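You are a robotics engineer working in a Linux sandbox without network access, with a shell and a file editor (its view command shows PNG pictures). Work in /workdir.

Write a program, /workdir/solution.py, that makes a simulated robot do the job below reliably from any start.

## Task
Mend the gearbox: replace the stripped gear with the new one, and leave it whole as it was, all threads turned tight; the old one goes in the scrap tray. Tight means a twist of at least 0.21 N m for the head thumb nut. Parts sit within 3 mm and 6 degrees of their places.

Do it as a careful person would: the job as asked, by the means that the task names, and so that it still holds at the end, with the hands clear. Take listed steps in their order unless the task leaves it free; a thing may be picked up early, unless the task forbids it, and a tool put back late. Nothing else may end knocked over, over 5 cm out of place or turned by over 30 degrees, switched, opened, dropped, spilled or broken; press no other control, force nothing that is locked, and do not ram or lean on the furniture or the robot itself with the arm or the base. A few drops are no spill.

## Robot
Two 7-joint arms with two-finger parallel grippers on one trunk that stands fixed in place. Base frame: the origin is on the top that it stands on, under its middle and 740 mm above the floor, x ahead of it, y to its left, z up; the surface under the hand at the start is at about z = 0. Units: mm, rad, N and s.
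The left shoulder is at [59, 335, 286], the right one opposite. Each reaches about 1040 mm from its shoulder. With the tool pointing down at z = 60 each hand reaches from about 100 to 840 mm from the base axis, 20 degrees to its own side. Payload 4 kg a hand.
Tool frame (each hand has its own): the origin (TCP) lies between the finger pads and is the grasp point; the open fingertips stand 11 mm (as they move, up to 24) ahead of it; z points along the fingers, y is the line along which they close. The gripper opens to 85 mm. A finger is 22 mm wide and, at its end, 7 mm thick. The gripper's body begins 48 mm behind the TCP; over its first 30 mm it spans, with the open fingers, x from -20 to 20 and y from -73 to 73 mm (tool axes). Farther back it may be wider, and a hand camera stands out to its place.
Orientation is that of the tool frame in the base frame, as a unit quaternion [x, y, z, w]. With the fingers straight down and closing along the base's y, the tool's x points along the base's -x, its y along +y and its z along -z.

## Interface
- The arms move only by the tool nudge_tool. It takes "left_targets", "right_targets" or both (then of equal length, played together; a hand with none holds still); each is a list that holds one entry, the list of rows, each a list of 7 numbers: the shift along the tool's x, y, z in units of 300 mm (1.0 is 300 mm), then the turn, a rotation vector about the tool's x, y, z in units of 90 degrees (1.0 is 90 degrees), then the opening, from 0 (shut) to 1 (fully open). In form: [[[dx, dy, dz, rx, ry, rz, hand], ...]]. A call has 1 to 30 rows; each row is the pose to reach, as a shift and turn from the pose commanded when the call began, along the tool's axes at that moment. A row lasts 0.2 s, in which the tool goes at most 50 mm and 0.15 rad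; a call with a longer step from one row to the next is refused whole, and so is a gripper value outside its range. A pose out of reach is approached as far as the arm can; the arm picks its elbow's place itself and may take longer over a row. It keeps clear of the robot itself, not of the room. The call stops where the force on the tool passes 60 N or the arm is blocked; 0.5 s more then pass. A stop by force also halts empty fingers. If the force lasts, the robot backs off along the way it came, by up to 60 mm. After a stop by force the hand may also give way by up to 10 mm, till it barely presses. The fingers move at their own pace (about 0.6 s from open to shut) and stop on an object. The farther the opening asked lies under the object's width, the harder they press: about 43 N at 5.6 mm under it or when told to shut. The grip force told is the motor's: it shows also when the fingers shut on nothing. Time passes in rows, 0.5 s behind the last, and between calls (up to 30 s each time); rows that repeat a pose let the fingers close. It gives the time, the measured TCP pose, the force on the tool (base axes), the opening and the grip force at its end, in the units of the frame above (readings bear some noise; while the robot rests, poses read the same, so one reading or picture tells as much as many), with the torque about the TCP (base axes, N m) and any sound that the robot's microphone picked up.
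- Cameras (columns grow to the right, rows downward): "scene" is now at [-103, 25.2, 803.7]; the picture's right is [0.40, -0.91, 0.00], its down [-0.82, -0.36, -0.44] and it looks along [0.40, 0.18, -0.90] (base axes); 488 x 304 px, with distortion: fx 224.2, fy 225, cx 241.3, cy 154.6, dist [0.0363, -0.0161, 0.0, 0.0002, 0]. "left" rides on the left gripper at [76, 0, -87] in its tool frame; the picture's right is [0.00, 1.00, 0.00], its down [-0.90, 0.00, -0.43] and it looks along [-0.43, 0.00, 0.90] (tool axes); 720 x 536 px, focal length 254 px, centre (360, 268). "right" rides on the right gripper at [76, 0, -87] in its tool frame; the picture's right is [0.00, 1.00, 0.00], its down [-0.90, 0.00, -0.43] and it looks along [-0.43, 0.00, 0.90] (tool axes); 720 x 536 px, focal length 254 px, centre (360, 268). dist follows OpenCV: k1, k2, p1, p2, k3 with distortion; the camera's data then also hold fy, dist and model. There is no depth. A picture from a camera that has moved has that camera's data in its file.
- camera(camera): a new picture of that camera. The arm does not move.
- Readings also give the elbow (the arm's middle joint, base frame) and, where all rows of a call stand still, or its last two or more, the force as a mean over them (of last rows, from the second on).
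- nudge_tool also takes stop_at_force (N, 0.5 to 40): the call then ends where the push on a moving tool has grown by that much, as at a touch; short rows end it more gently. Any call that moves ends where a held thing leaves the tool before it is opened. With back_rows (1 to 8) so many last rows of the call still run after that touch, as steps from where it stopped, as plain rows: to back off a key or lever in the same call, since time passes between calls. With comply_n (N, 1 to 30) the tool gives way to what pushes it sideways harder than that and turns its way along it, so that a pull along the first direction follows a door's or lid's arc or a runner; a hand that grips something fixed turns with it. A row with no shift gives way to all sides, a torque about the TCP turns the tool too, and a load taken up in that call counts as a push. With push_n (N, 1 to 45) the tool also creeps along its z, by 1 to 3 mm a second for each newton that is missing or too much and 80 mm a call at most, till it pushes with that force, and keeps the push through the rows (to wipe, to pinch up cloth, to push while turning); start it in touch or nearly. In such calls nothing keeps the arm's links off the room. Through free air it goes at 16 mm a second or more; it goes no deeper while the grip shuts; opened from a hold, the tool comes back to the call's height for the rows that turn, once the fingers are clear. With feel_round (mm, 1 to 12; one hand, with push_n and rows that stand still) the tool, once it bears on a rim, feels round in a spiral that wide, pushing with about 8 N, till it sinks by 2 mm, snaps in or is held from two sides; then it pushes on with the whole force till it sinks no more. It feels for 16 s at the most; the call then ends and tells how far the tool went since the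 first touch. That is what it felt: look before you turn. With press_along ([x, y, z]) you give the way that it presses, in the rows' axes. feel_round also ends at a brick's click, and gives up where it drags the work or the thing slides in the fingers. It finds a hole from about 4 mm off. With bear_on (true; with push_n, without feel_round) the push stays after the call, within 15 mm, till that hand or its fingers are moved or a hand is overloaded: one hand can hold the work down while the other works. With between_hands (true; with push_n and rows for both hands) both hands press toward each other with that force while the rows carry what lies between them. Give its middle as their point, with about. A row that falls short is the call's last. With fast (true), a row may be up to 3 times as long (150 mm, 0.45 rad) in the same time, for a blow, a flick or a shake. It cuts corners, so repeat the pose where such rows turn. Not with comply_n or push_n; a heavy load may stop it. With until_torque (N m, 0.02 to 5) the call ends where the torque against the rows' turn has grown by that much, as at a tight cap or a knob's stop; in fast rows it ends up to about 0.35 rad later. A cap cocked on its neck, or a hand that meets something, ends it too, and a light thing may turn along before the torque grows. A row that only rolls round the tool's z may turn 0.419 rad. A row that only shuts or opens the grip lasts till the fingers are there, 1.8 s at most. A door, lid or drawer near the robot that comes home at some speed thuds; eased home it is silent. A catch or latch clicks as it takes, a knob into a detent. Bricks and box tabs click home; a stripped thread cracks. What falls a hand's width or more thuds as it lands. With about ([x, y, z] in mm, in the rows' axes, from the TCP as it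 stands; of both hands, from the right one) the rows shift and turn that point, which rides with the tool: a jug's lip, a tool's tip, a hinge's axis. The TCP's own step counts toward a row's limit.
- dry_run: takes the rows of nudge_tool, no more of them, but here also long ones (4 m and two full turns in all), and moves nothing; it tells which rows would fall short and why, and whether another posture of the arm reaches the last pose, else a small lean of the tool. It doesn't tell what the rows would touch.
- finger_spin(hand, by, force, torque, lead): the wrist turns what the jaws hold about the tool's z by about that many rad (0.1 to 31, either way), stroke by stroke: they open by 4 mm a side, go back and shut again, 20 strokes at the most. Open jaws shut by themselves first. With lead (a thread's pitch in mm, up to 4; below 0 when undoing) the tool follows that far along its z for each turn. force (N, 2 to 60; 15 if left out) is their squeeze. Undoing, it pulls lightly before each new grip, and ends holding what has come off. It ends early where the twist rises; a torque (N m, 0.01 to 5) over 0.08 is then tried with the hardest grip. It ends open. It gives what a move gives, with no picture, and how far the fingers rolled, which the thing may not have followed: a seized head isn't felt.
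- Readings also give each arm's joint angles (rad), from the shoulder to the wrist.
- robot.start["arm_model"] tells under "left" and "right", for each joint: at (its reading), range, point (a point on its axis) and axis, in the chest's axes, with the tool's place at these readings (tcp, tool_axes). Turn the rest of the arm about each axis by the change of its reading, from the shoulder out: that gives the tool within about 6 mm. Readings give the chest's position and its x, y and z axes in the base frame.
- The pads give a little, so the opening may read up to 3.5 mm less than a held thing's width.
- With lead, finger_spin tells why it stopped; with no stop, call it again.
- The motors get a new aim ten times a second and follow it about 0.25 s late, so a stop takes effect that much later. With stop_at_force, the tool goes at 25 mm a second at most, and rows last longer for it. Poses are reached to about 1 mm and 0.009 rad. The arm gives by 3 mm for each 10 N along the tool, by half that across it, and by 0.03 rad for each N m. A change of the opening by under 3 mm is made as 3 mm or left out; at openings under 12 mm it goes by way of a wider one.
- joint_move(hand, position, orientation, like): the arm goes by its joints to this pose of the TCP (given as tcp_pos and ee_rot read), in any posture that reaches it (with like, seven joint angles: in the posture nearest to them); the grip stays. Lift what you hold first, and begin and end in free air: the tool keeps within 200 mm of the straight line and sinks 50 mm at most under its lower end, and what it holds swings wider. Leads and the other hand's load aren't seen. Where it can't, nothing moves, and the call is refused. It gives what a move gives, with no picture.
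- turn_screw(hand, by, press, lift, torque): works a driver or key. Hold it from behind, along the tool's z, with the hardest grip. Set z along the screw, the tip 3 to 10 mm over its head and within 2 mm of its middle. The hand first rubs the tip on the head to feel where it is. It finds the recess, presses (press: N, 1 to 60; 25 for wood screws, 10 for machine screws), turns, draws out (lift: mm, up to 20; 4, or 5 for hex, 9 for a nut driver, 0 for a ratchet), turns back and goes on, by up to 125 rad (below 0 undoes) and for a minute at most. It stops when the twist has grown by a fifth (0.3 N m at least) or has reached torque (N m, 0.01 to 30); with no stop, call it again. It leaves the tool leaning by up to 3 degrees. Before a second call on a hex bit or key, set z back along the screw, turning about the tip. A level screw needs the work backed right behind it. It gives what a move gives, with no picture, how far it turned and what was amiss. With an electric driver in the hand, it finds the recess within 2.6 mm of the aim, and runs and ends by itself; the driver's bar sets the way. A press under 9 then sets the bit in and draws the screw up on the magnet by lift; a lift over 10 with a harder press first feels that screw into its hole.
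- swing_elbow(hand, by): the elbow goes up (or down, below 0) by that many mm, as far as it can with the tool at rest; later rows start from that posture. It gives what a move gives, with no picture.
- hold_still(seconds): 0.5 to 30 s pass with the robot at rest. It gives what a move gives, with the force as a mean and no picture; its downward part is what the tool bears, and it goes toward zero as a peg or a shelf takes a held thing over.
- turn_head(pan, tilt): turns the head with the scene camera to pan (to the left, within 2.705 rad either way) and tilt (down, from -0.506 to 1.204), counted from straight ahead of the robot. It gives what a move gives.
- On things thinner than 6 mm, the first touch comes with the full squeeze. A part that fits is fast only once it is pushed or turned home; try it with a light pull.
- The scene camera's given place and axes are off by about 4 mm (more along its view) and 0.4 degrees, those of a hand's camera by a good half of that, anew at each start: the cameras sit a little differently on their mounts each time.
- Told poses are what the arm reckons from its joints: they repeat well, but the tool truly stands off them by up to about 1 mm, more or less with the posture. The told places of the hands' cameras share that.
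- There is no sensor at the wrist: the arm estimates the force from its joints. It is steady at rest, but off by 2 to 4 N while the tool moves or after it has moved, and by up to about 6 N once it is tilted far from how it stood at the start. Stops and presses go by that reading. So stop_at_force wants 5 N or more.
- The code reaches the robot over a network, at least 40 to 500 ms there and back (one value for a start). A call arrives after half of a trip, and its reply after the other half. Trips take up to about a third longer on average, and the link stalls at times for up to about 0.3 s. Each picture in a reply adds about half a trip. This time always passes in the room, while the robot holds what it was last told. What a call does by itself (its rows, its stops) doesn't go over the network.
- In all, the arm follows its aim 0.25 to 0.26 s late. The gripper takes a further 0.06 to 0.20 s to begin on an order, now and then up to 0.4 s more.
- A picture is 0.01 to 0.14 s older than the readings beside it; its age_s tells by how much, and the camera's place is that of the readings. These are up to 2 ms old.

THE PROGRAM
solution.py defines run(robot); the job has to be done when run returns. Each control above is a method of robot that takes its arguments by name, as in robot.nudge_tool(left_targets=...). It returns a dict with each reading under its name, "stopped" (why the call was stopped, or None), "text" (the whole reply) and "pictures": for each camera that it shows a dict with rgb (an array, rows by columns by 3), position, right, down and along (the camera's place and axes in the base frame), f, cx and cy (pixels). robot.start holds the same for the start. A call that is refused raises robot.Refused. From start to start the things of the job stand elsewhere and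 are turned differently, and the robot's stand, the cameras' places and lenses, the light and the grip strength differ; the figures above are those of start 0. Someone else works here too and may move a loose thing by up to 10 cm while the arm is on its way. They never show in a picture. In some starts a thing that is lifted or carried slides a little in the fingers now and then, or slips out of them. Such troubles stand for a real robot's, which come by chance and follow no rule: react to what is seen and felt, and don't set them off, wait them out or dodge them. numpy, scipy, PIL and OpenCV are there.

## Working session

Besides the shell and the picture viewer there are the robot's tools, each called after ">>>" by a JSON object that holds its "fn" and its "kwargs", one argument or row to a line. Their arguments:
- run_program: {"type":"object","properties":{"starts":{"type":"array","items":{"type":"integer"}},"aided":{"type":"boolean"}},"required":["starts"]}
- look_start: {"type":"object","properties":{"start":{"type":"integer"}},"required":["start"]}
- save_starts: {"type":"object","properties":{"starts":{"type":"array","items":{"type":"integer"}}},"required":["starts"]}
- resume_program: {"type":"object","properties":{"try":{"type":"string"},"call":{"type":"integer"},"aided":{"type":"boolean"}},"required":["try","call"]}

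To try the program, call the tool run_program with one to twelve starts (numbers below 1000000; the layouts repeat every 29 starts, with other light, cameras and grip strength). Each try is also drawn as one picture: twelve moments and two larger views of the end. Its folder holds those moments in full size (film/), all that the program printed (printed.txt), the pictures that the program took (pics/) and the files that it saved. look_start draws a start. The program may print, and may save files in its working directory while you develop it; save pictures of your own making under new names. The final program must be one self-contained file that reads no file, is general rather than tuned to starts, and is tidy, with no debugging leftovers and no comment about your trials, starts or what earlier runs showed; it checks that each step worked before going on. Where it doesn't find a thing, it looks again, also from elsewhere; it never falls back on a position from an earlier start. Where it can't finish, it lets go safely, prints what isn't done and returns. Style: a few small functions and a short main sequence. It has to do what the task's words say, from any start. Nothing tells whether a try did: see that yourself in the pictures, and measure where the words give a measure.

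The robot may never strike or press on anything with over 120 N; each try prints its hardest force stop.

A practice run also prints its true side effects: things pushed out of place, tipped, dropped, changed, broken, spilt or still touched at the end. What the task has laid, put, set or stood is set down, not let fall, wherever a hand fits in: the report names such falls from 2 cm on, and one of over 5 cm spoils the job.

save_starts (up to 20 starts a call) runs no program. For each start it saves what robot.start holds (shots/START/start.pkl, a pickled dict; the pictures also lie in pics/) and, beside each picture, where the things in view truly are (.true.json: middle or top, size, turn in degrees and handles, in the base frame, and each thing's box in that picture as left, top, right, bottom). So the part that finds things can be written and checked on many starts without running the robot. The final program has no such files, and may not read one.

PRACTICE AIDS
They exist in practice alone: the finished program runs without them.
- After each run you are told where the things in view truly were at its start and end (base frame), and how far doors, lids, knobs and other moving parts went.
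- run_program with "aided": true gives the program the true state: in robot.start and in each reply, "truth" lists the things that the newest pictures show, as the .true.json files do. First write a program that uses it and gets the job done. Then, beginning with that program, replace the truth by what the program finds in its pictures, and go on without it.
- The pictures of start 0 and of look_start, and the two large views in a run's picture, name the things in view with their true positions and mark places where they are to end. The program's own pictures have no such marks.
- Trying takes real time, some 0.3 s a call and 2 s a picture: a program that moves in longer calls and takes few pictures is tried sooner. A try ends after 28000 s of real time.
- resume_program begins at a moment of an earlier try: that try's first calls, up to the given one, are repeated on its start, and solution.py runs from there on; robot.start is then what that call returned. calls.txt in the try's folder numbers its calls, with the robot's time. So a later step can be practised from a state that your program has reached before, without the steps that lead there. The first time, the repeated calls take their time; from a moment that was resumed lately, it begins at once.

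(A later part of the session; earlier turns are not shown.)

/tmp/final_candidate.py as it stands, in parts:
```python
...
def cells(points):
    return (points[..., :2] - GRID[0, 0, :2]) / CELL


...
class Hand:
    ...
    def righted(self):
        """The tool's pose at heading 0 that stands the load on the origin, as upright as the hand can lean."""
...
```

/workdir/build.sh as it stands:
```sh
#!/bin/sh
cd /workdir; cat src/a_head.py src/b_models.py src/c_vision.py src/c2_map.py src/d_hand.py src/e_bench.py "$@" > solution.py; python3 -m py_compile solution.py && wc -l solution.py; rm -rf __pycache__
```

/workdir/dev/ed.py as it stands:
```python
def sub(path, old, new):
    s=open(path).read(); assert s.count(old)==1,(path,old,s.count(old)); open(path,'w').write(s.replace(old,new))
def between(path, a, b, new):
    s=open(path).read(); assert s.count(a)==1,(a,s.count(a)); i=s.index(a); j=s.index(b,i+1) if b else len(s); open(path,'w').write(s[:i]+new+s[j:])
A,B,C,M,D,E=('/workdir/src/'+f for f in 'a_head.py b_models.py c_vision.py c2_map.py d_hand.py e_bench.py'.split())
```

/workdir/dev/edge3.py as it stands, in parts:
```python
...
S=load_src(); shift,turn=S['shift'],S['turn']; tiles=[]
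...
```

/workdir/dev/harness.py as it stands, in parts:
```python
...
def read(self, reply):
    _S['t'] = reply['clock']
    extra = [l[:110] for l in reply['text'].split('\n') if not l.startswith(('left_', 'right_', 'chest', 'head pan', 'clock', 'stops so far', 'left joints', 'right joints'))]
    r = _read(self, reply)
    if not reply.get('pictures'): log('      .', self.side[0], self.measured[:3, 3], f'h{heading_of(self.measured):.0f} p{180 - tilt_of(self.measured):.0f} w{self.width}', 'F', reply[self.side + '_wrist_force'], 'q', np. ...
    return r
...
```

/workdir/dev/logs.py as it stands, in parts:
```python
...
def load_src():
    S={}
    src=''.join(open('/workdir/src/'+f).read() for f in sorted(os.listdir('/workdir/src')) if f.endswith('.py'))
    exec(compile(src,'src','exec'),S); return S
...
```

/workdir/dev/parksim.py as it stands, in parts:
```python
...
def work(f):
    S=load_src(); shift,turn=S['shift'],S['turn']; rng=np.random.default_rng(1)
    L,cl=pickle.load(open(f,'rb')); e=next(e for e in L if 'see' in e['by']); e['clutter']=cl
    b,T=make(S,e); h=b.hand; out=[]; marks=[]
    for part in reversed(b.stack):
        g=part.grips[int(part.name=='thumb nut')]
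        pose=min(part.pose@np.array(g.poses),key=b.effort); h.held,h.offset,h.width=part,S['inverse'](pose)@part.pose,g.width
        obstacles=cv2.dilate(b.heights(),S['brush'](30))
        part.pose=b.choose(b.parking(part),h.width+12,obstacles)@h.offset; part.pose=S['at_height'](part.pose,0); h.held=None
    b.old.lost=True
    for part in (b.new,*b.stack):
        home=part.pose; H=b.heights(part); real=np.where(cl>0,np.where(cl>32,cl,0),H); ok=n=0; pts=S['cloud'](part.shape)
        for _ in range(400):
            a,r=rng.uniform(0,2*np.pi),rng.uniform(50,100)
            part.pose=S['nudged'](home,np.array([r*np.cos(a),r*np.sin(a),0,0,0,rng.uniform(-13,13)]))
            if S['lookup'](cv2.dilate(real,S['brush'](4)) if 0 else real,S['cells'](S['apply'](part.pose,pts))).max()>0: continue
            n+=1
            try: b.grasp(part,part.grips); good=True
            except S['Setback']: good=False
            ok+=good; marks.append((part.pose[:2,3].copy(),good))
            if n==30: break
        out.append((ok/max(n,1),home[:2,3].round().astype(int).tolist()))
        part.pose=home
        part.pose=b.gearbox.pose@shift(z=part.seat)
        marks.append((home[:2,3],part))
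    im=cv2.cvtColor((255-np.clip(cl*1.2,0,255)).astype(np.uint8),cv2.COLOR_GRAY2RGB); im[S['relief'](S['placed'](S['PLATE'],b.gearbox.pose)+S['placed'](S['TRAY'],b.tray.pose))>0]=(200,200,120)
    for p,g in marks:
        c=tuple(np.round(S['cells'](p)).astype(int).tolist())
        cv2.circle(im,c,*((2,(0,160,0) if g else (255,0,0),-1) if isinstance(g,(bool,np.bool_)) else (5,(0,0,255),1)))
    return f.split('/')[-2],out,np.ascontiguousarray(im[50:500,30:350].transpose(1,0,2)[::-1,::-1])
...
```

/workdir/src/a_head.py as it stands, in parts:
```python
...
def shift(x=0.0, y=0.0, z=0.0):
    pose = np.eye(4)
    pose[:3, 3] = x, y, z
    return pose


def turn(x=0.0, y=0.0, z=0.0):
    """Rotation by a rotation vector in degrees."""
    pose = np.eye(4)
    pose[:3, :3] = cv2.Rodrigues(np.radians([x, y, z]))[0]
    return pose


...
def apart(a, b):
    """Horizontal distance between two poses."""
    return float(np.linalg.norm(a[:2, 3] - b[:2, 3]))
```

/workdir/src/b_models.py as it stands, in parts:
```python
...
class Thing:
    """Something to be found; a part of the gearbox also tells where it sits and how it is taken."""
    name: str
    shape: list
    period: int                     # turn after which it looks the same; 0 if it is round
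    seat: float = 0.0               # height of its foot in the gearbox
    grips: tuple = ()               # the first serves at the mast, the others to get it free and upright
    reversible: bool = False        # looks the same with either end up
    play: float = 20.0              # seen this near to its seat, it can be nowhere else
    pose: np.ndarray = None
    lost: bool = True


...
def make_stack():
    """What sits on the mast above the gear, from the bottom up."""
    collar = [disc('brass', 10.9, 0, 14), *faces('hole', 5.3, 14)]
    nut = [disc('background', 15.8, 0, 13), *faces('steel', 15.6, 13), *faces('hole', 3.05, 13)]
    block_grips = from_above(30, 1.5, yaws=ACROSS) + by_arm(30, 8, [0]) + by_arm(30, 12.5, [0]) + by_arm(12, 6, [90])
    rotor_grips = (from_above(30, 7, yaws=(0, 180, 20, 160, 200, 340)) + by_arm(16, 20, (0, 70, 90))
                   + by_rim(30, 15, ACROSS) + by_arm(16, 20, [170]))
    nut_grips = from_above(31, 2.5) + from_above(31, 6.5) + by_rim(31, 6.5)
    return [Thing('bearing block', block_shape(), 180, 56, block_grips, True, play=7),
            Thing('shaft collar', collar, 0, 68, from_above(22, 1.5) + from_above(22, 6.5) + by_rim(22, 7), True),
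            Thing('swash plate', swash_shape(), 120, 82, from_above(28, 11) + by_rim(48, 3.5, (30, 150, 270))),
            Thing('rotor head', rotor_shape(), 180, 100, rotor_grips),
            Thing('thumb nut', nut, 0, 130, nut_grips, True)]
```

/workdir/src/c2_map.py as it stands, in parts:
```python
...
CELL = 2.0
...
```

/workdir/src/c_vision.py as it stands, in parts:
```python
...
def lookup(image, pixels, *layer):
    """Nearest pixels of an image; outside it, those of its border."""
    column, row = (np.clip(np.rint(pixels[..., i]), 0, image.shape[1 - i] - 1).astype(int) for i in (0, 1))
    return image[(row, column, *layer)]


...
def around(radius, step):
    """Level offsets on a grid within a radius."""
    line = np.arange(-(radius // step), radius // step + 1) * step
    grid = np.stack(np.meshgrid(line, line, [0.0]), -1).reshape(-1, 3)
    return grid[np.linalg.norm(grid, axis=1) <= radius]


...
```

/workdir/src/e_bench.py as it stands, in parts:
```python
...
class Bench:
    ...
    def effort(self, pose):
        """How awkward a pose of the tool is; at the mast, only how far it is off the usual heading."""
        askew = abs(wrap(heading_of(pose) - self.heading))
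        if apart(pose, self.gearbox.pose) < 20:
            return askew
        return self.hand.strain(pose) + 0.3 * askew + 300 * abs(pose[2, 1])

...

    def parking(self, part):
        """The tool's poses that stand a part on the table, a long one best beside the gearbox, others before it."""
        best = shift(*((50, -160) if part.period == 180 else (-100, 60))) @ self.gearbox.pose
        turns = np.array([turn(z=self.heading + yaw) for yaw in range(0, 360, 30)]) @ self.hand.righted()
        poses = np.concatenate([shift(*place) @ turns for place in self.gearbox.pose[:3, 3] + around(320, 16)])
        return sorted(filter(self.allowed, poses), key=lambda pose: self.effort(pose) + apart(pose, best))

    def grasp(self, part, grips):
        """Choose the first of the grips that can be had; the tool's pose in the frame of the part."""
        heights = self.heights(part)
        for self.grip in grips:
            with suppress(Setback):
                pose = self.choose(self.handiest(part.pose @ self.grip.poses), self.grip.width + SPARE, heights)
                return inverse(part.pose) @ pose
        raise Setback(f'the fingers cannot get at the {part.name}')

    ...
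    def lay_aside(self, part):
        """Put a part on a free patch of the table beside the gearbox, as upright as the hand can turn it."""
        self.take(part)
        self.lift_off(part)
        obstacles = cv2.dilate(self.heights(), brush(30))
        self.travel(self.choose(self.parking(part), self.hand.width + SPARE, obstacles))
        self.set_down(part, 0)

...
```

View /tmp/park.png

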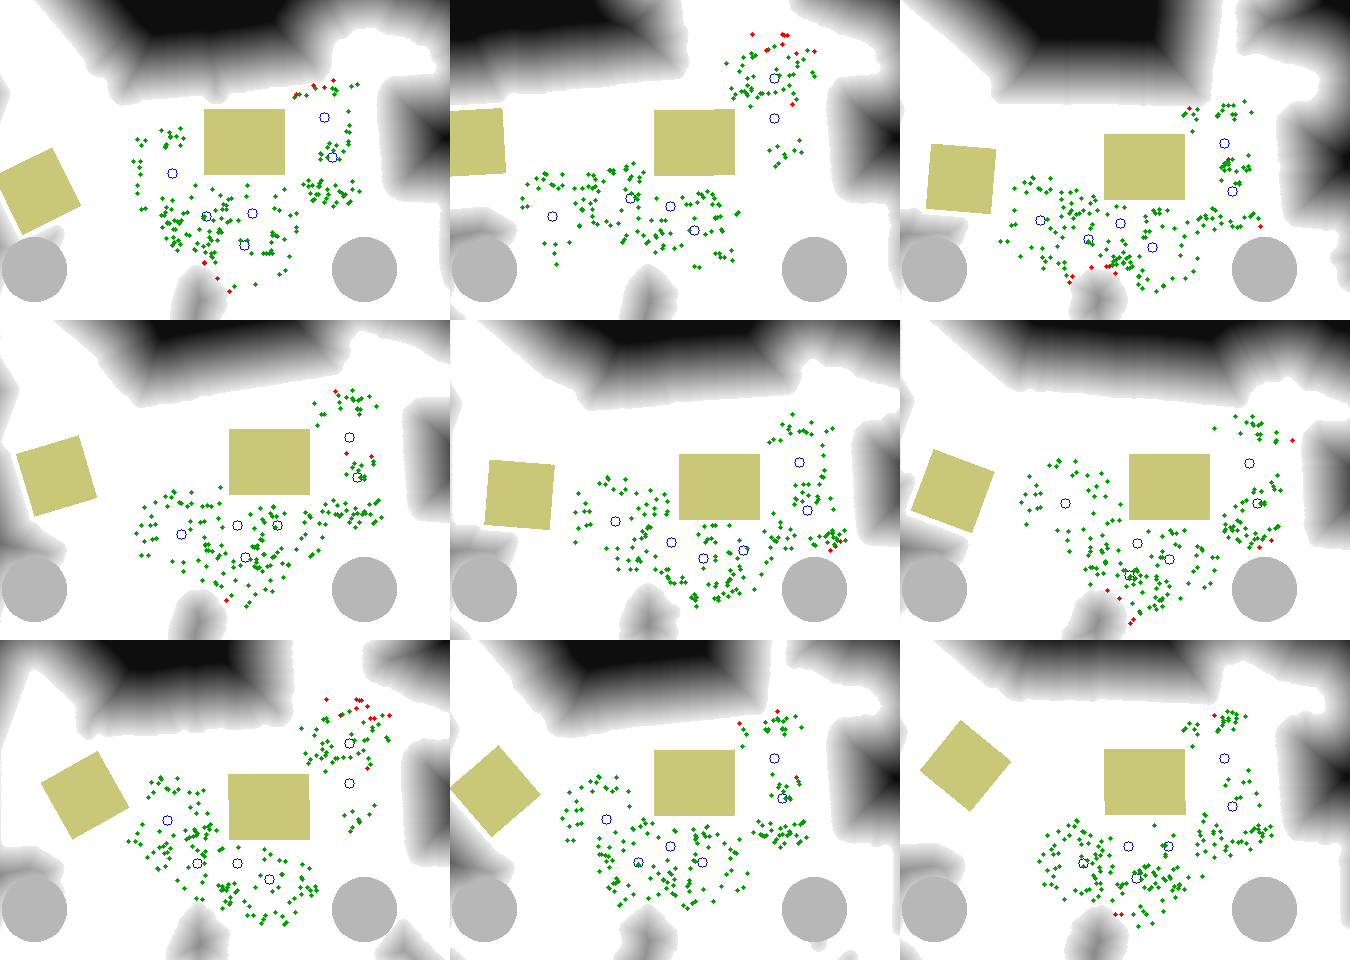

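```bash
cd /workdir; cat > /tmp/e.py <<'EOF'
exec(open('/workdir/dev/ed.py').read())
between(E,"    def parking(self, part):","    def grasp(self",'''    def parking(self):
        """The tool's poses that stand the load on the table, best near the gearbox and with room all round."""
        crowding = cv2.GaussianBlur(np.float32(self.clutter > 0), (0, 0), SIG / CELL)
        turns = np.array([turn(z=self.heading + yaw) for yaw in range(0, 360, 30)]) @ self.hand.righted()
        poses = np.concatenate([shift(*place) @ turns for place in self.gearbox.pose[:3, 3] + around(320, 16)])
        return sorted(filter(self.allowed, poses), key=lambda pose: (
            self.effort(pose) + apart(pose, self.gearbox.pose) + KK * lookup(crowding, cells(pose[:3, 3]))))

''')
sub(E,"self.parking(part)","self.parking()")
P='/workdir/dev/parksim.py'
sub(P,"b.parking(part)","b.parking()")
sub(P,"S=load_src(); ","S=load_src(); S['SIG'],S['KK']=float(os.environ.get('SIG',60)),float(os.environ.get('KK',500)); ")
EOF
python3 /tmp/e.py; ./build.sh; for p in "60 0" "60 300" "60 800" "90 500"; do set -- $p; SIG=$1 KK=$2 N=3 OMP_NUM_THREADS=1 python3 dev/parksim.py '028*' '041*'; done
```

```text
1162 solution.py
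028_start90 1.00@166,-13 1.00@299,54 1.00@203,-202 1.00@363,-234 1.00@283,-250 1.00@187,-122
028_start91 1.00@166,194 1.00@218,38 0.90@346,38 1.00@266,-234 1.00@426,-202 1.00@186,-122
028_start92 1.00@158,119 1.00@281,54 1.00@137,-170 1.00@217,-234 1.00@297,-250 1.00@153,-90
new block collar swash rotor nut [1.    0.939 0.979 1.    0.967 1.   ]
028_start90 1.00@166,-13 0.87@123,-186 1.00@267,54 1.00@315,-250 1.00@235,-234 1.00@187,-122
028_start91 1.00@166,194 1.00@266,54 1.00@186,-42 1.00@266,-234 1.00@426,-202 1.00@186,-122
028_start92 1.00@158,119 1.00@281,54 0.93@153,-10 1.00@217,-234 1.00@137,-170 1.00@153,-90
new block collar swash rotor nut [1.    0.894 0.985 1.    0.979 1.   ]
028_start90 1.00@166,-13 0.73@123,-170 0.97@315,-250 1.00@267,54 1.00@235,-234 1.00@187,-122
028_start91 1.00@166,194 1.00@266,54 1.00@186,-42 1.00@266,-234 1.00@426,-202 1.00@186,-122
028_start92 1.00@158,119 1.00@297,-266 1.00@137,-170 1.00@217,-234 1.00@265,54 1.00@153,-106
new block collar swash rotor nut [1.    0.836 0.991 1.    0.985 1.   ]
028_start90 1.00@166,-13 0.93@331,-266 0.97@155,-170 1.00@267,54 1.00@235,-234 1.00@187,-122
028_start91 1.00@166,194 0.80@442,-170 1.00@186,-186 1.00@266,-234 1.00@250,38 1.00@186,-122
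028_start92 1.00@158,119 0.97@281,-250 0.97@153,-10 1.00@233,54 1.00@153,-186 1.00@153,-106
new block collar swash rotor nut [1.    0.797 0.982 1.    0.997 1.   ]
```

```bash
cd /workdir; cat > /tmp/e.py <<'EOF'
exec(open('/workdir/dev/ed.py').read())
between(E,"    def parking(self):","    def grasp(self",'''    def parking(self, part):
        """The tool's poses that stand a part on the table, the best ones first."""
        best = shift(*part.aside) @ self.gearbox.pose
        turns = np.array([turn(z=self.heading + yaw) for yaw in range(0, 360, 30)]) @ self.hand.righted()
        poses = np.concatenate([shift(*place) @ turns for place in self.gearbox.pose[:3, 3] + around(320, 16)])
        return sorted(filter(self.allowed, poses), key=lambda pose: self.effort(pose) + apart(pose, best))

''')
sub(E,"self.parking()","self.parking(part)")
sub(B,"    pose: np.ndarray = None\n","    aside: tuple = (-100, -40)      # where it is best laid down, counted from the gearbox\n    pose: np.ndarray = None\n")
sub(B,"block_grips, True, play=7)","block_grips, True, play=7, aside=(0, 170))")
sub(B,"100, rotor_grips)","100, rotor_grips, aside=(30, -150))")
P='/workdir/dev/parksim.py'
sub(P,"b.parking()","b.parking(part)")
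sub(P,"S['SIG'],S['KK']=float(os.environ.get('SIG',60)),float(os.environ.get('KK',500)); ","")
sub(P,"h=b.hand; out=[]; marks=[]\n","h=b.hand; out=[]; marks=[]\n    for p,a in zip(b.stack,eval(os.environ.get('AS','[]'))): p.aside=a\n")
EOF
python3 /tmp/e.py; ./build.sh; for p in "[(0,170),(-100,-40),(-100,-40),(30,-150),(-100,-40)]" "[(0,170),(-100,-100),(-100,-100),(30,-150),(-100,0)]" "[(0,170),(-100,-60),(-110,-120),(0,-150),(-100,0)]" "[(20,170),(-100,20),(-110,-130),(20,-150),(-100,-60)]"; do AS=$p N=2 OMP_NUM_THREADS=1 python3 dev/parksim.py '028*' '041*' '029*'; done
```

```text
1162 solution.py
028_start90 1.00@166,-13 1.00@299,70 1.00@123,-154 1.00@203,-218 0.80@347,-250 1.00@187,-138
028_start91 1.00@166,194 1.00@314,70 1.00@186,-58 1.00@202,-218 1.00@346,-250 1.00@186,-138
new block collar swash rotor nut [1.    0.989 0.973 1.    0.979 0.997]
028_start90 1.00@166,-13 1.00@299,70 1.00@139,-170 1.00@203,-218 0.80@347,-250 1.00@187,-122
028_start91 1.00@166,194 1.00@314,70 1.00@138,-170 1.00@202,-218 1.00@346,-250 1.00@186,-90
new block collar swash rotor nut [1.    0.99  0.96  1.    0.976 1.   ]
028_start90 1.00@166,-13 1.00@299,70 1.00@139,-170 1.00@203,-218 1.00@315,-250 1.00@187,-122
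028_start91 1.00@166,194 1.00@314,70 1.00@154,-154 1.00@202,-218 1.00@314,-250 1.00@186,-90
new block collar swash rotor nut [1.    0.99  0.979 1.    1.    1.   ]
028_start90 1.00@166,-13 1.00@299,70 1.00@123,-106 1.00@203,-234 0.80@347,-250 1.00@187,-154
028_start91 1.00@166,194 1.00@330,70 1.00@186,-74 1.00@202,-234 1.00@346,-250 1.00@186,-154
new block collar swash rotor nut [1.    0.99  1.    1.    0.976 0.997]
```

```bash
cd /workdir; sed -i 's/aside: tuple = (-100, -40) /aside: tuple = (-100, -60) /; s/aside=(30, -150)/aside=(0, -150)/' src/b_models.py; ./build.sh; OMP_NUM_THREADS=1 python3 dev/parksim.py '028*' '041*' '029*'; diff -r old/src041 old/src039flip | cut -c1-170; ls dev; cat dev/nuttest.py dev/droptest.py
```

```text
1162 solution.py
new block collar swash rotor nut [1.    0.99  0.944 1.    1.    0.997]
diff -r old/src041/a_head.py old/src039flip/a_head.py
5a6
> import itertools
69,73d69
< 
< 
< def alike(a, b, distance, angle):
<     """True if two poses differ by less than this along and about each axis."""
<     return bool((np.abs(change(a, b)) < np.repeat((distance, angle), 3)).all())
diff -r old/src041/b_models.py old/src039flip/b_models.py
87a88,92
> def overturned(shape, pose):
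>     """The pose that has a shape in the same place with its ends changed over."""
>     return pose @ turn(x=180) @ shift(z=-span(shape)[1])
> 
> 
173c178
<     nut_grips = from_above(31, 2.5, (0, 30)) + from_above(31, 6.5) + by_rim(31, 6.5)
---
>     nut_grips = from_above(31, 2.5, (0, 30)) + from_above(31, 6.5) + by_rim(31, 6.5)[:2] + by_rim(31, -1)[2:]
diff -r old/src041/c_vision.py old/src039flip/c_vision.py
103c103
<     Hidden edges count as missing where less than the share exposed is in sight; steel edges alone tell nothing.
---
>     Hidden edges count as missing where less than the share exposed is in sight.
108,109c108
<     weakest = ((hits + 3 * overall) / (due + 3)).min(-1, initial=1)
<     return np.sqrt(overall[..., 0] * weakest) * (10 * np.sum(inside != STEEL) > len(inside))
---
>     return np.sqrt(overall[..., 0] * ((hits + 3 * overall) / (due + 3)).min(-1, initial=1)) * (10 * np.sum(inside != STEEL) > len(inside))
224,225c223,224
<         if thing.reversible and tilt_of(pose) > 90:
<             pose = pose @ turn(x=180) @ shift(z=-span(shape)[1])
---
>         if thing.reversible and pose[:3, 2] @ (thing.pose[:3, 2] + (0, 0, 0.3)) < 0:
>             pose = overturned(shape, pose)
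diff -r old/src041/e_bench.py old/src039flip/e_bench.py
140,141c140,141
<         sides = np.array([shift(x, y) @ tool(0, 30) for x, y in ((20, 80), (100, 0), (20, -80))])
<         rounds = [shift(*place, 90) @ turn(z=yaw) @ sides for yaw in ALL_ROUND]
---
>         rounds = [[shift(*place, 90) @ turn(z=yaw) @ shift(x, y) @ tool(0, 30) for x, y in ((20, 80), (100, 0), (20, -80))]
>                   for yaw in ALL_ROUND]
183,184c183
<         behind, direct = np.maximum.accumulate(needs), np.array(way)[:, 2, 3]
<         levels = np.minimum(ahead, behind) if hand.held else np.maximum(ahead, direct)
---
>         levels = np.minimum(np.maximum.accumulate(needs), ahead) if hand.held else np.maximum(ahead, np.array(way)[:, 2, 3])
196c195
<             if sunk(heights, apply(pose, bulk)) < 1 and not any(alike(pose, other, 48, 12) for other in failed):
---
>             if sunk(heights, apply(pose, bulk)) < 1 and all(np.abs(change(pose, other) / (4, 4, 4, 1, 1, 1)).max() > 12 for other in failed):
210,212c209,210
<         """True where the tool points down, the arm is at ease and the wrist keeps off what stands behind."""
<         beyond = wrist_of(pose)[0] - self.gearbox.pose[0, 3]
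<         return tilt_of(pose) > 115 and self.hand.strain(pose) < 250 and beyond < 185
---
>         """True where the tool points down, the arm is at ease and the wrist keeps off what stands behind the gearbox."""
>         return tilt_of(pose) > 115 and self.hand.strain(pose) < 250 and wrist_of(pose)[0] < self.gearbox.pose[0, 3] + 185
218c216
<         """The tool's poses that stand a part on the table, a long one best beside the gearbox, others before it."""
---
>         """The tool's poses that stand a part on the table, the best first: long parts beside the gearbox, others before it."""
241c239
<             if self.see(part) and alike(expected, part.pose, 8, 8):
---
>             if self.see(part) and np.abs(change(expected, part.pose)).max() < 8:
284c282,283
<         part.pose = shift(*part.pose[:2, 3], floor) @ turn(z=yaw_of(part.pose))
---
>         if not part.lost:
>             part.pose = shift(*part.pose[:2, 3], floor) @ turn(z=yaw_of(part.pose))
344c343,348
<             if self.lower(part.seat, 8) < 4:
---
>             gap = self.lower(part.seat, 8)
>             if gap < -3.5 and part.seat == THREAD_START:
>                 self.lay_aside(part)
>                 part.pose = overturned(part.shape, part.pose)
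>                 raise Setback('the nut slides over its thread, so it is upside down')
>             if gap < 4:
aided.py
arm.py
base.py
clutter86.py
collect.py
data.py
droptest.py
ed.py
edge.py
edge2.py
edge3.py
flips.py
g.py
harness.py
inject.py
k.py
logs.py
lows.py
mock.py
mont.py
moves.py
nuttest.py
o.py
p.sh
parksim.py
q.py
quiet.py
rescore.py
show.sh
strip.py
t_dry.py
vt.py
why.py

def _run(robot):
    start = dict(robot.hold_still(seconds=0.5))
    start['pictures'] = {k: robot.camera(camera=k)['pictures'][k] for k in ('left', 'right')}
    start['arm_model'] = {k: dict(point=[[60, y, -128], [59, y, 0]]) for k, y in (('left', 335), ('right', -335))}
    robot.start = start
    b = Bench(robot); _S['bench'] = b
    b.gearbox.pose = shift(314.2, -90.5) @ turn(z=-89.9); b.gearbox.lost = False
    b.hand.mount = nudged(np.eye(4), np.array([0.4, -0.3, -0.5, -0.1, -0.2, 0.1]))
    L, b.clutter = pickle.load(open('/workdir/runs/027_start86/log.pkl', 'rb')) if False else (None, np.frombuffer(__import__('zlib').decompress(__import__('base64').b64decode(CLUTTER)), np.uint8).reshape(GRID.shape[:2]).astype(np.float32))
    b.new.pose, b.new.lost, b.tray.pose, b.tray.lost = shift(293, 164), False, shift(347, 352) @ turn(z=-86), False
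    for p in b.built: p.pose, p.lost = b.gearbox.pose @ shift(z=p.seat), False
    nut = b.stack[-1]; nut.pose = shift(264, -240)
    print(b.attempt(b.screw_on, nut))
    b.let_go(); robot.camera(camera='left'); print([t for t in _S['truth'] if 'nut' in t['name']])

# ---- drop test: every part is dropped once in a random way and has to be stood up again
def _truth_of(robot, part):
    for cam in ('scene', 'left', 'right'):
        robot.camera(camera=cam)
        for t in _S['truth']:
            if t['name'].endswith(part.name) and 'centre' in t: return t
def _where(bench, t): return t and f"{(np.array(t['centre']) - bench.gearbox.pose[:3, 3]).round().astype(int)} t{t['tilt']}"
def _drop(bench, part, rng):
    hand = bench.hand
    if hand.held is not part: bench.take_upright(part)
    bench.lift_off(part)
    for _ in range(300):
        a, r = np.radians(rng.uniform(110, 290)), rng.uniform(50, 190)
        if rng.random() < 0.25: tip = turn()
        elif rng.random() < 0.5 and part.period != 180: tip = turn(y=-rng.uniform(50, 100))
        else: tip = turn(x=rng.choice([-1, 1]) * rng.uniform(35, 70))
        goal = shift(*bench.gearbox.pose[:2, 3] + r * np.array([np.cos(a), np.sin(a)]), rng.uniform(60, 110)) @ turn(z=rng.uniform(0, 150)) @ tip @ hand.righted()
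        if hand.strain(goal) < 60 and hand.reaches(bench.route(goal)): break
    bench.travel(goal); hand.held = None; hand.grip(85); part.lost = True
    bench.robot.hold_still(seconds=2)
def _recover(bench, part):
    bench.take_upright(part); bench.lay_aside(part)
def _run(robot):
    global print
    bench = Bench(robot); rng = np.random.default_rng(int(robot.start['pictures']['left']['rgb'].sum()))
    notes = []
    def print(*a): log(*a); notes.append(str(a[-1]).replace('the ', '')[:22])
    if not (bench.attempt(bench.survey) and bench.attempt(bench.unscrew, bench.stack[-1])): return builtins.print(notes)
    for part in (*reversed(bench.built), bench.new):
        if not bench.attempt(lambda part: _drop(bench, part, rng), part): return builtins.print('no drop', part.name, notes)
        a = _where(bench, _truth_of(robot, part)); log('DROPPED', part.name, a); t = _S['t']; notes.clear()
        try: bench.let_go()
        except Setback: pass
        ok = bench.attempt(lambda part: _recover(bench, part), part)
        end = _truth_of(robot, part); log('RESULT', part.name, ok, _where(bench, end))
        builtins.print(part.name[:9], a, 'OK' if ok else 'FAIL', end and end['tilt'], f"{_S['t'] - t:.0f}s", *dict.fromkeys(notes))
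        if not ok:
            try: bench.let_go()
            except Setback: pass
```

```bash
cd /workdir; ./build.sh && OMP_NUM_THREADS=1 timeout 300 python3 dev/mock.py | tail -5; ./build.sh dev/harness.py
```

```text
1162 solution.py
The gearbox is mended.
t 277 [('stripp', [-50.0, 372.0, -28.0, 0.0, 0.0, -45.0]), ('bearin', [-0.0, -0.0, 0.0, 0.0, 0.0, 0.0]), ('shaft ', [-0.0, -0.0, 0.0, 0.0, 0.0, -0.0]), ('swash ', [-0.0, -0.0, 0.0, 0.0, 0.0, -0.0]), ('rotor ', [0.0, -0.0, 0.0, 0.0, 0.0, -0.0]), ('thumb ', [-0.0, 0.0, -12.0, 0.0, 0.0, 30.0]), ('new ge', [-0.0, -0.0, 0.0, -0.0, -0.0, -165.0])]
1242 solution.py
```

>>> {"fn": "run_program", "kwargs": {
  "starts": [110,111,112,113,114,115,116,117],
  "aided": true
}}

```text
start 110: the program ran to its end; ended at 850 s after 224 calls; force stops 0; side effects: none; picture: runs/042_start110/film.png
truly, at the start (base frame, mm): new gear middle [254.0, 78.0, 12.0], turned -10.0 degrees; bearing block middle [265.0, -140.0, 62.0], turned -90.0 degrees; swash plate middle [260.0, -140.0, 91.0], turned -90.0 degrees; rotor head middle [265.0, -140.0, 115.0], turned -90.0 degrees; head thumb nut middle [265.0, -140.0, 136.0], turned -90.0 degrees; stripped gear middle [265.0, -140.0, 44.0], turned -90.0 degrees; scrap tray top [253.0, 282.0, 4.0], turned -53.0 degrees; tail rotor middle [570.0, 74.0, 541.0], turned to -0.0 degrees (shut 0.0, open 360.0); leaflet middle [534.0, -30.0, 133.0], turned -94.0 degrees; blue tool box lid middle [573.0, -495.0, 270.0], turned to -0.0 degrees (shut 0.0, open 100.0); scrap tray middle [253.0, 282.0, 13.0], turned -53.0 degrees; blue tool box middle [581.0, -498.0, 115.0], turned 65.0 degrees
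truly, at the end (base frame, mm): new gear middle [265.0, -140.0, 44.0], turned 66.0 degrees; bearing block middle [264.0, -140.0, 62.0], turned -90.0 degrees; swash plate middle [260.0, -140.0, 91.0], turned -90.0 degrees; rotor head middle [265.0, -140.0, 115.0], turned -90.0 degrees; head thumb nut middle [265.0, -140.0, 136.0], turned 52.0 degrees; stripped gear middle [255.0, 282.0, 16.0], turned -135.0 degrees; scrap tray top [253.0, 282.0, 4.0], turned -53.0 degrees; blue tool box lid middle [573.0, -495.0, 270.0], turned to -0.0 degrees (shut 0.0, open 100.0); scrap tray middle [253.0, 282.0, 13.0], turned -53.0 degrees; tail rotor middle [570.0, 74.0, 541.0], turned to -0.0 degrees (shut 0.0, open 360.0); folded orange t-shirt middle [270.0, -523.0, 31.0], turned -89.0 degrees; leaflet middle [534.0, -30.0, 133.0], turned -94.0 degrees; blue tool box middle [581.0, -498.0, 115.0], turned 65.0 degrees; folded orange t-shirt middle [278.0, -518.0, 10.0], turned -91.0 degrees
truly, parts that move: tail rotor turns from 0 (shut) to 360 (open) degrees: -0 at the start, -0 to -0 on the way, -0 at the end; blue tool box lid turns from 0 (shut) to 100 (open) degrees: -0 at the start, -0 to -0 on the way, -0 at the end
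850 The gearbox is mended.

start 111: the program ran to its end; ended at 803 s after 221 calls; force stops 0; side effects: none; picture: runs/042_start111/film.png
truly, at the start (base frame, mm): new gear middle [396.0, 221.0, 12.0], turned -137.0 degrees; bearing block middle [315.0, -90.0, 62.0], turned -90.0 degrees; swash plate middle [310.0, -90.0, 91.0], turned -90.0 degrees; rotor head middle [315.0, -90.0, 115.0], turned -90.0 degrees; head thumb nut middle [315.0, -90.0, 136.0], turned -90.0 degrees; stripped gear middle [315.0, -90.0, 44.0], turned -90.0 degrees; scrap tray top [219.0, 294.0, 4.0], turned -102.0 degrees; tail rotor middle [620.0, 124.0, 541.0], turned to -0.0 degrees (shut 0.0, open 360.0); leaflet middle [585.0, 52.0, 133.0], turned -92.0 degrees; scrap tray middle [219.0, 294.0, 13.0], turned -102.0 degrees; blue tool box lid middle [623.0, -445.0, 270.0], turned to -0.0 degrees (shut 0.0, open 100.0)
truly, at the end (base frame, mm): new gear middle [316.0, -90.0, 44.0], turned -111.0 degrees; bearing block middle [316.0, -90.0, 62.0], turned -90.0 degrees; swash plate middle [310.0, -90.0, 91.0], turned -90.0 degrees; rotor head middle [316.0, -90.0, 115.0], turned -90.0 degrees; head thumb nut middle [315.0, -90.0, 136.0], turned 75.0 degrees; stripped gear middle [221.0, 293.0, 16.0], turned -135.0 degrees; scrap tray top [219.0, 294.0, 4.0], turned -102.0 degrees; blue tool box lid middle [623.0, -445.0, 270.0], turned to -0.0 degrees (shut 0.0, open 100.0); scrap tray middle [219.0, 294.0, 13.0], turned -102.0 degrees; tail rotor middle [620.0, 124.0, 541.0], turned to -0.0 degrees (shut 0.0, open 360.0); folded orange t-shirt middle [320.0, -473.0, 31.0], turned -89.0 degrees; leaflet middle [585.0, 52.0, 133.0], turned -92.0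 degrees; folded orange t-shirt middle [328.0, -468.0, 10.0], turned -91.0 degrees; blue tool box middle [631.0, -448.0, 115.0], turned 65.0 degrees
truly, parts that move: tail rotor turns from 0 (shut) to 360 (open) degrees: -0 at the start, -0 to -0 on the way, -0 at the end; blue tool box lid turns from 0 (shut) to 100 (open) degrees: -0 at the start, -0 to -0 on the way, -0 at the end
803 The gearbox is mended.

start 112: the program ran to its end; ended at 845 s after 224 calls; force stops 0; side effects: none; picture: runs/042_start112/film.png
truly, at the start (base frame, mm): new gear middle [213.0, 75.0, 12.0], turned 130.0 degrees; bearing block middle [265.0, -90.0, 62.0], turned -90.0 degrees; swash plate middle [260.0, -90.0, 91.0], turned -90.0 degrees; rotor head middle [265.0, -90.0, 115.0], turned -90.0 degrees; head thumb nut middle [265.0, -90.0, 136.0], turned -90.0 degrees; stripped gear middle [265.0, -90.0, 44.0], turned -90.0 degrees; scrap tray top [288.0, 347.0, 4.0], turned -92.0 degrees; tail rotor middle [570.0, 124.0, 541.0], turned to -0.0 degrees (shut 0.0, open 360.0); leaflet middle [502.0, -23.0, 133.0], turned -81.0 degrees; scrap tray middle [288.0, 347.0, 13.0], turned -92.0 degrees; blue tool box lid middle [573.0, -445.0, 270.0], turned to -0.0 degrees (shut 0.0, open 100.0)
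truly, at the end (base frame, mm): new gear middle [265.0, -90.0, 44.0], turned -139.0 degrees; bearing block middle [265.0, -90.0, 62.0], turned -90.0 degrees; swash plate middle [261.0, -90.0, 91.0], turned -94.0 degrees; rotor head middle [265.0, -90.0, 115.0], turned -94.0 degrees; head thumb nut middle [265.0, -90.0, 136.0], turned 6.0 degrees; stripped gear middle [286.0, 346.0, 16.0], turned -120.0 degrees; scrap tray top [288.0, 347.0, 4.0], turned -92.0 degrees; blue tool box lid middle [573.0, -445.0, 270.0], turned to -0.0 degrees (shut 0.0, open 100.0); scrap tray middle [288.0, 347.0, 13.0], turned -92.0 degrees; tail rotor middle [570.0, 124.0, 541.0], turned to -0.0 degrees (shut 0.0, open 360.0); leaflet middle [502.0, -23.0, 133.0], turned -81.0 degrees; folded orange t-shirt middle [270.0, -473.0, 31.0], turned -89.0 degrees; blue tool box middle [581.0, -448.0, 115.0], turned 65.0 degrees; folded orange t-shirt middle [278.0, -468.0, 10.0], turned -91.0 degrees
truly, parts that move: tail rotor turns from 0 (shut) to 360 (open) degrees: -0 at the start, -0 to -0 on the way, -0 at the end; blue tool box lid turns from 0 (shut) to 100 (open) degrees: -0 at the start, -0 to -0 on the way, -0 at the end
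845 The gearbox is mended.

start 113: the program ran to its end; ended at 844 s after 220 calls; force stops 0; side effects: none; picture: runs/042_start113/film.png
truly, at the start (base frame, mm): new gear middle [212.0, 100.0, 12.0], turned -27.0 degrees; bearing block middle [265.0, -140.0, 62.0], turned -90.0 degrees; swash plate middle [260.0, -140.0, 91.0], turned -90.0 degrees; rotor head middle [265.0, -140.0, 115.0], turned -90.0 degrees; head thumb nut middle [265.0, -140.0, 136.0], turned -90.0 degrees; stripped gear middle [265.0, -140.0, 44.0], turned -90.0 degrees; scrap tray top [251.0, 309.0, 4.0], turned -86.0 degrees; leaflet middle [498.0, -43.0, 133.0], turned -90.0 degrees; scrap tray middle [251.0, 309.0, 13.0], turned -86.0 degrees; blue tool box lid middle [573.0, -495.0, 270.0], turned to -0.0 degrees (shut 0.0, open 100.0)
truly, at the end (base frame, mm): new gear middle [265.0, -140.0, 44.0], turned 65.0 degrees; bearing block middle [265.0, -141.0, 62.0], turned -90.0 degrees; swash plate middle [260.0, -140.0, 91.0], turned -90.0 degrees; rotor head middle [265.0, -140.0, 115.0], turned -89.0 degrees; head thumb nut middle [265.0, -140.0, 136.0], turned 42.0 degrees; stripped gear middle [254.0, 311.0, 16.0], turned -135.0 degrees; scrap tray top [251.0, 309.0, 4.0], turned -86.0 degrees; blue tool box lid middle [573.0, -495.0, 270.0], turned to -0.0 degrees (shut 0.0, open 100.0); scrap tray middle [251.0, 309.0, 13.0], turned -86.0 degrees; leaflet middle [498.0, -43.0, 133.0], turned -90.0 degrees; folded orange t-shirt middle [270.0, -523.0, 31.0], turned -89.0 degrees; blue tool box middle [581.0, -498.0, 115.0], turned 65.0 degrees; folded orange t-shirt middle [278.0, -518.0, 10.0], turned -91.0 degrees
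truly, parts that move: blue tool box lid turns from 0 (shut) to 100 (open) degrees: -0 at the start, -0 to -0 on the way, -0 at the end
844 The gearbox is mended.

start 114: the program ran to its end; ended at 821 s after 219 calls; force stops 0; side effects: none; picture: runs/042_start114/film.png
truly, at the start (base frame, mm): new gear middle [251.0, 88.0, 12.0], turned -119.0 degrees; bearing block middle [315.0, -90.0, 62.0], turned -90.0 degrees; swash plate middle [310.0, -90.0, 91.0], turned -90.0 degrees; rotor head middle [315.0, -90.0, 115.0], turned -90.0 degrees; head thumb nut middle [315.0, -90.0, 136.0], turned -90.0 degrees; stripped gear middle [315.0, -90.0, 44.0], turned -90.0 degrees; scrap tray top [234.0, 291.0, 4.0], turned 158.0 degrees; tail rotor middle [620.0, 124.0, 541.0], turned to -0.0 degrees (shut 0.0, open 360.0); leaflet middle [554.0, 105.0, 133.0], turned -82.0 degrees; scrap tray middle [234.0, 291.0, 13.0], turned 158.0 degrees; blue tool box lid middle [623.0, -445.0, 270.0], turned to -0.0 degrees (shut 0.0, open 100.0)
truly, at the end (base frame, mm): new gear middle [315.0, -90.0, 44.0], turned -44.0 degrees; bearing block middle [315.0, -90.0, 62.0], turned -90.0 degrees; swash plate middle [310.0, -91.0, 91.0], turned -90.0 degrees; rotor head middle [315.0, -90.0, 115.0], turned -90.0 degrees; head thumb nut middle [315.0, -90.0, 136.0], turned 75.0 degrees; stripped gear middle [235.0, 290.0, 16.0], turned -138.0 degrees; scrap tray top [234.0, 291.0, 4.0], turned 158.0 degrees; blue tool box lid middle [623.0, -445.0, 270.0], turned to -0.0 degrees (shut 0.0, open 100.0); scrap tray middle [234.0, 291.0, 13.0], turned 158.0 degrees; leaflet middle [554.0, 105.0, 133.0], turned -82.0 degrees; folded orange t-shirt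 middle [320.0, -473.0, 31.0], turned -89.0 degrees; tail rotor middle [620.0, 124.0, 541.0], turned to -0.0 degrees (shut 0.0, open 360.0); folded orange t-shirt middle [328.0, -468.0, 10.0], turned -91.0 degrees; blue tool box middle [631.0, -448.0, 115.0], turned 65.0 degrees
truly, parts that move: tail rotor turns from 0 (shut) to 360 (open) degrees: -0 at the start, -0 to -0 on the way, -0 at the end; blue tool box lid turns from 0 (shut) to 100 (open) degrees: -0 at the start, -0 to -0 on the way, -0 at the end
821 The gearbox is mended.

start 115: the program ran to its end; ended at 874 s after 221 calls; force stops 0; side effects: none; picture: runs/042_start115/film.png
truly, at the start (base frame, mm): new gear middle [293.0, 164.0, 12.0], turned 117.0 degrees; bearing block middle [315.0, -90.0, 62.0], turned -90.0 degrees; swash plate middle [310.0, -90.0, 91.0], turned -90.0 degrees; rotor head middle [315.0, -90.0, 115.0], turned -90.0 degrees; head thumb nut middle [315.0, -90.0, 136.0], turned -90.0 degrees; stripped gear middle [315.0, -90.0, 44.0], turned -90.0 degrees; scrap tray top [347.0, 352.0, 4.0], turned -86.0 degrees; tail rotor middle [620.0, 124.0, 541.0], turned to -0.0 degrees (shut 0.0, open 360.0); leaflet middle [516.0, 8.0, 133.0], turned -82.0 degrees; scrap tray middle [347.0, 352.0, 13.0], turned -86.0 degrees
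truly, at the end (base frame, mm): new gear middle [315.0, -91.0, 44.0], turned -166.0 degrees; bearing block middle [315.0, -91.0, 62.0], turned -90.0 degrees; swash plate middle [310.0, -90.0, 91.0], turned -90.0 degrees; rotor head middle [315.0, -90.0, 115.0], turned -91.0 degrees; head thumb nut middle [315.0, -90.0, 136.0], turned 75.0 degrees; stripped gear middle [348.0, 354.0, 16.0], turned -120.0 degrees; scrap tray top [347.0, 352.0, 4.0], turned -86.0 degrees; blue tool box lid middle [623.0, -445.0, 270.0], turned to -0.0 degrees (shut 0.0, open 100.0); scrap tray middle [347.0, 352.0, 13.0], turned -86.0 degrees; leaflet middle [516.0, 8.0, 133.0], turned -82.0 degrees; folded orange t-shirt middle [320.0, -473.0, 31.0], turned -89.0 degrees; tail rotor middle [620.0, 124.0, 541.0], turned to -0.0 degrees (shut 0.0, open 360.0); folded orange t-shirt middle [328.0, -468.0, 10.0], turned -91.0 degrees; blue tool box middle [631.0, -448.0, 115.0], turned 65.0 degrees
truly, parts that move: tail rotor turns from 0 (shut) to 360 (open) degrees: -0 at the start, -0 to -0 on the way, -0 at the end; blue tool box lid turns from 0 (shut) to 100 (open) degrees: -0 at the start, -0 to -0 on the way, -0 at the end
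874 The gearbox is mended.

start 116: the program ran to its end; ended at 871 s after 218 calls; force stops 0; side effects: none; picture: runs/042_start116/film.png
truly, at the start (base frame, mm): new gear middle [142.0, -9.0, 12.0], turned 178.0 degrees; bearing block middle [315.0, -90.0, 62.0], turned -90.0 degrees; swash plate middle [310.0, -90.0, 91.0], turned -90.0 degrees; rotor head middle [315.0, -90.0, 115.0], turned -90.0 degrees; head thumb nut middle [315.0, -90.0, 136.0], turned -90.0 degrees; stripped gear middle [315.0, -90.0, 44.0], turned -90.0 degrees; scrap tray top [265.0, 282.0, 4.0], turned 164.0 degrees; leaflet middle [548.0, -24.0, 133.0], turned -90.0 degrees; scrap tray middle [265.0, 282.0, 13.0], turned 164.0 degrees; blue tool box lid middle [623.0, -445.0, 270.0], turned to -0.0 degrees (shut 0.0, open 100.0)
truly, at the end (base frame, mm): new gear middle [315.0, -90.0, 44.0], turned -92.0 degrees; bearing block middle [315.0, -89.0, 62.0], turned -90.0 degrees; swash plate middle [310.0, -89.0, 91.0], turned -90.0 degrees; rotor head middle [315.0, -90.0, 115.0], turned -90.0 degrees; head thumb nut middle [315.0, -90.0, 136.0], turned 78.0 degrees; stripped gear middle [268.0, 286.0, 16.0], turned -135.0 degrees; scrap tray top [265.0, 282.0, 4.0], turned 164.0 degrees; scrap tray middle [265.0, 282.0, 13.0], turned 164.0 degrees; blue tool box lid middle [623.0, -445.0, 270.0], turned to -0.0 degrees (shut 0.0, open 100.0); folded orange t-shirt middle [320.0, -473.0, 31.0], turned -89.0 degrees; leaflet middle [548.0, -24.0, 133.0], turned -90.0 degrees; folded orange t-shirt middle [328.0, -468.0, 10.0], turned -91.0 degrees; blue tool box middle [631.0, -448.0, 115.0], turned 65.0 degrees
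truly, parts that move: blue tool box lid turns from 0 (shut) to 100 (open) degrees: -0 at the start, -0 to -0 on the way, -0 at the end
870 The gearbox is mended.

start 117: the program ran to its end; ended at 852 s after 247 calls; force stops 0; side effects: none; picture: runs/042_start117/film.png
truly, at the start (base frame, mm): new gear middle [116.0, 78.0, 12.0], turned -72.0 degrees; bearing block middle [265.0, -140.0, 62.0], turned -90.0 degrees; swash plate middle [260.0, -140.0, 91.0], turned -90.0 degrees; rotor head middle [265.0, -140.0, 115.0], turned -90.0 degrees; head thumb nut middle [265.0, -140.0, 136.0], turned -90.0 degrees; stripped gear middle [265.0, -140.0, 44.0], turned -90.0 degrees; scrap tray top [221.0, 270.0, 4.0], turned -95.0 degrees; blue tool box lid middle [573.0, -495.0, 270.0], turned to -0.0 degrees (shut 0.0, open 100.0); leaflet middle [503.0, -84.0, 133.0], turned -82.0 degrees; blue tool box middle [581.0, -498.0, 115.0], turned 65.0 degrees; folded orange t-shirt middle [270.0, -523.0, 31.0], turned -89.0 degrees; folded orange t-shirt middle [279.0, -518.0, 10.0], turned -91.0 degrees
truly, at the end (base frame, mm): new gear middle [265.0, -140.0, 44.0], turned 48.0 degrees; bearing block middle [265.0, -140.0, 62.0], turned -90.0 degrees; swash plate middle [268.0, -144.0, 91.0], turned 30.0 degrees; rotor head middle [264.0, -140.0, 115.0], turned -89.0 degrees; head thumb nut middle [265.0, -140.0, 136.0], turned -14.0 degrees; stripped gear middle [219.0, 271.0, 16.0], turned -150.0 degrees; scrap tray top [221.0, 270.0, 4.0], turned -95.0 degrees; blue tool box lid middle [573.0, -495.0, 270.0], turned to -0.0 degrees (shut 0.0, open 100.0); scrap tray middle [221.0, 270.0, 13.0], turned -95.0 degrees; folded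 orange t-shirt middle [270.0, -523.0, 31.0], turned -89.0 degrees; blue tool box middle [581.0, -498.0, 115.0], turned 65.0 degrees; folded orange t-shirt middle [279.0, -518.0, 10.0], turned -91.0 degrees; leaflet middle [503.0, -84.0, 133.0], turned -82.0 degrees
truly, parts that move: blue tool box lid turns from 0 (shut) to 100 (open) degrees: -0 at the start, -0 to -0 on the way, -0 at the end
508 Setback: the swash plate slipped out of the fingers
852 The gearbox is mended.
```

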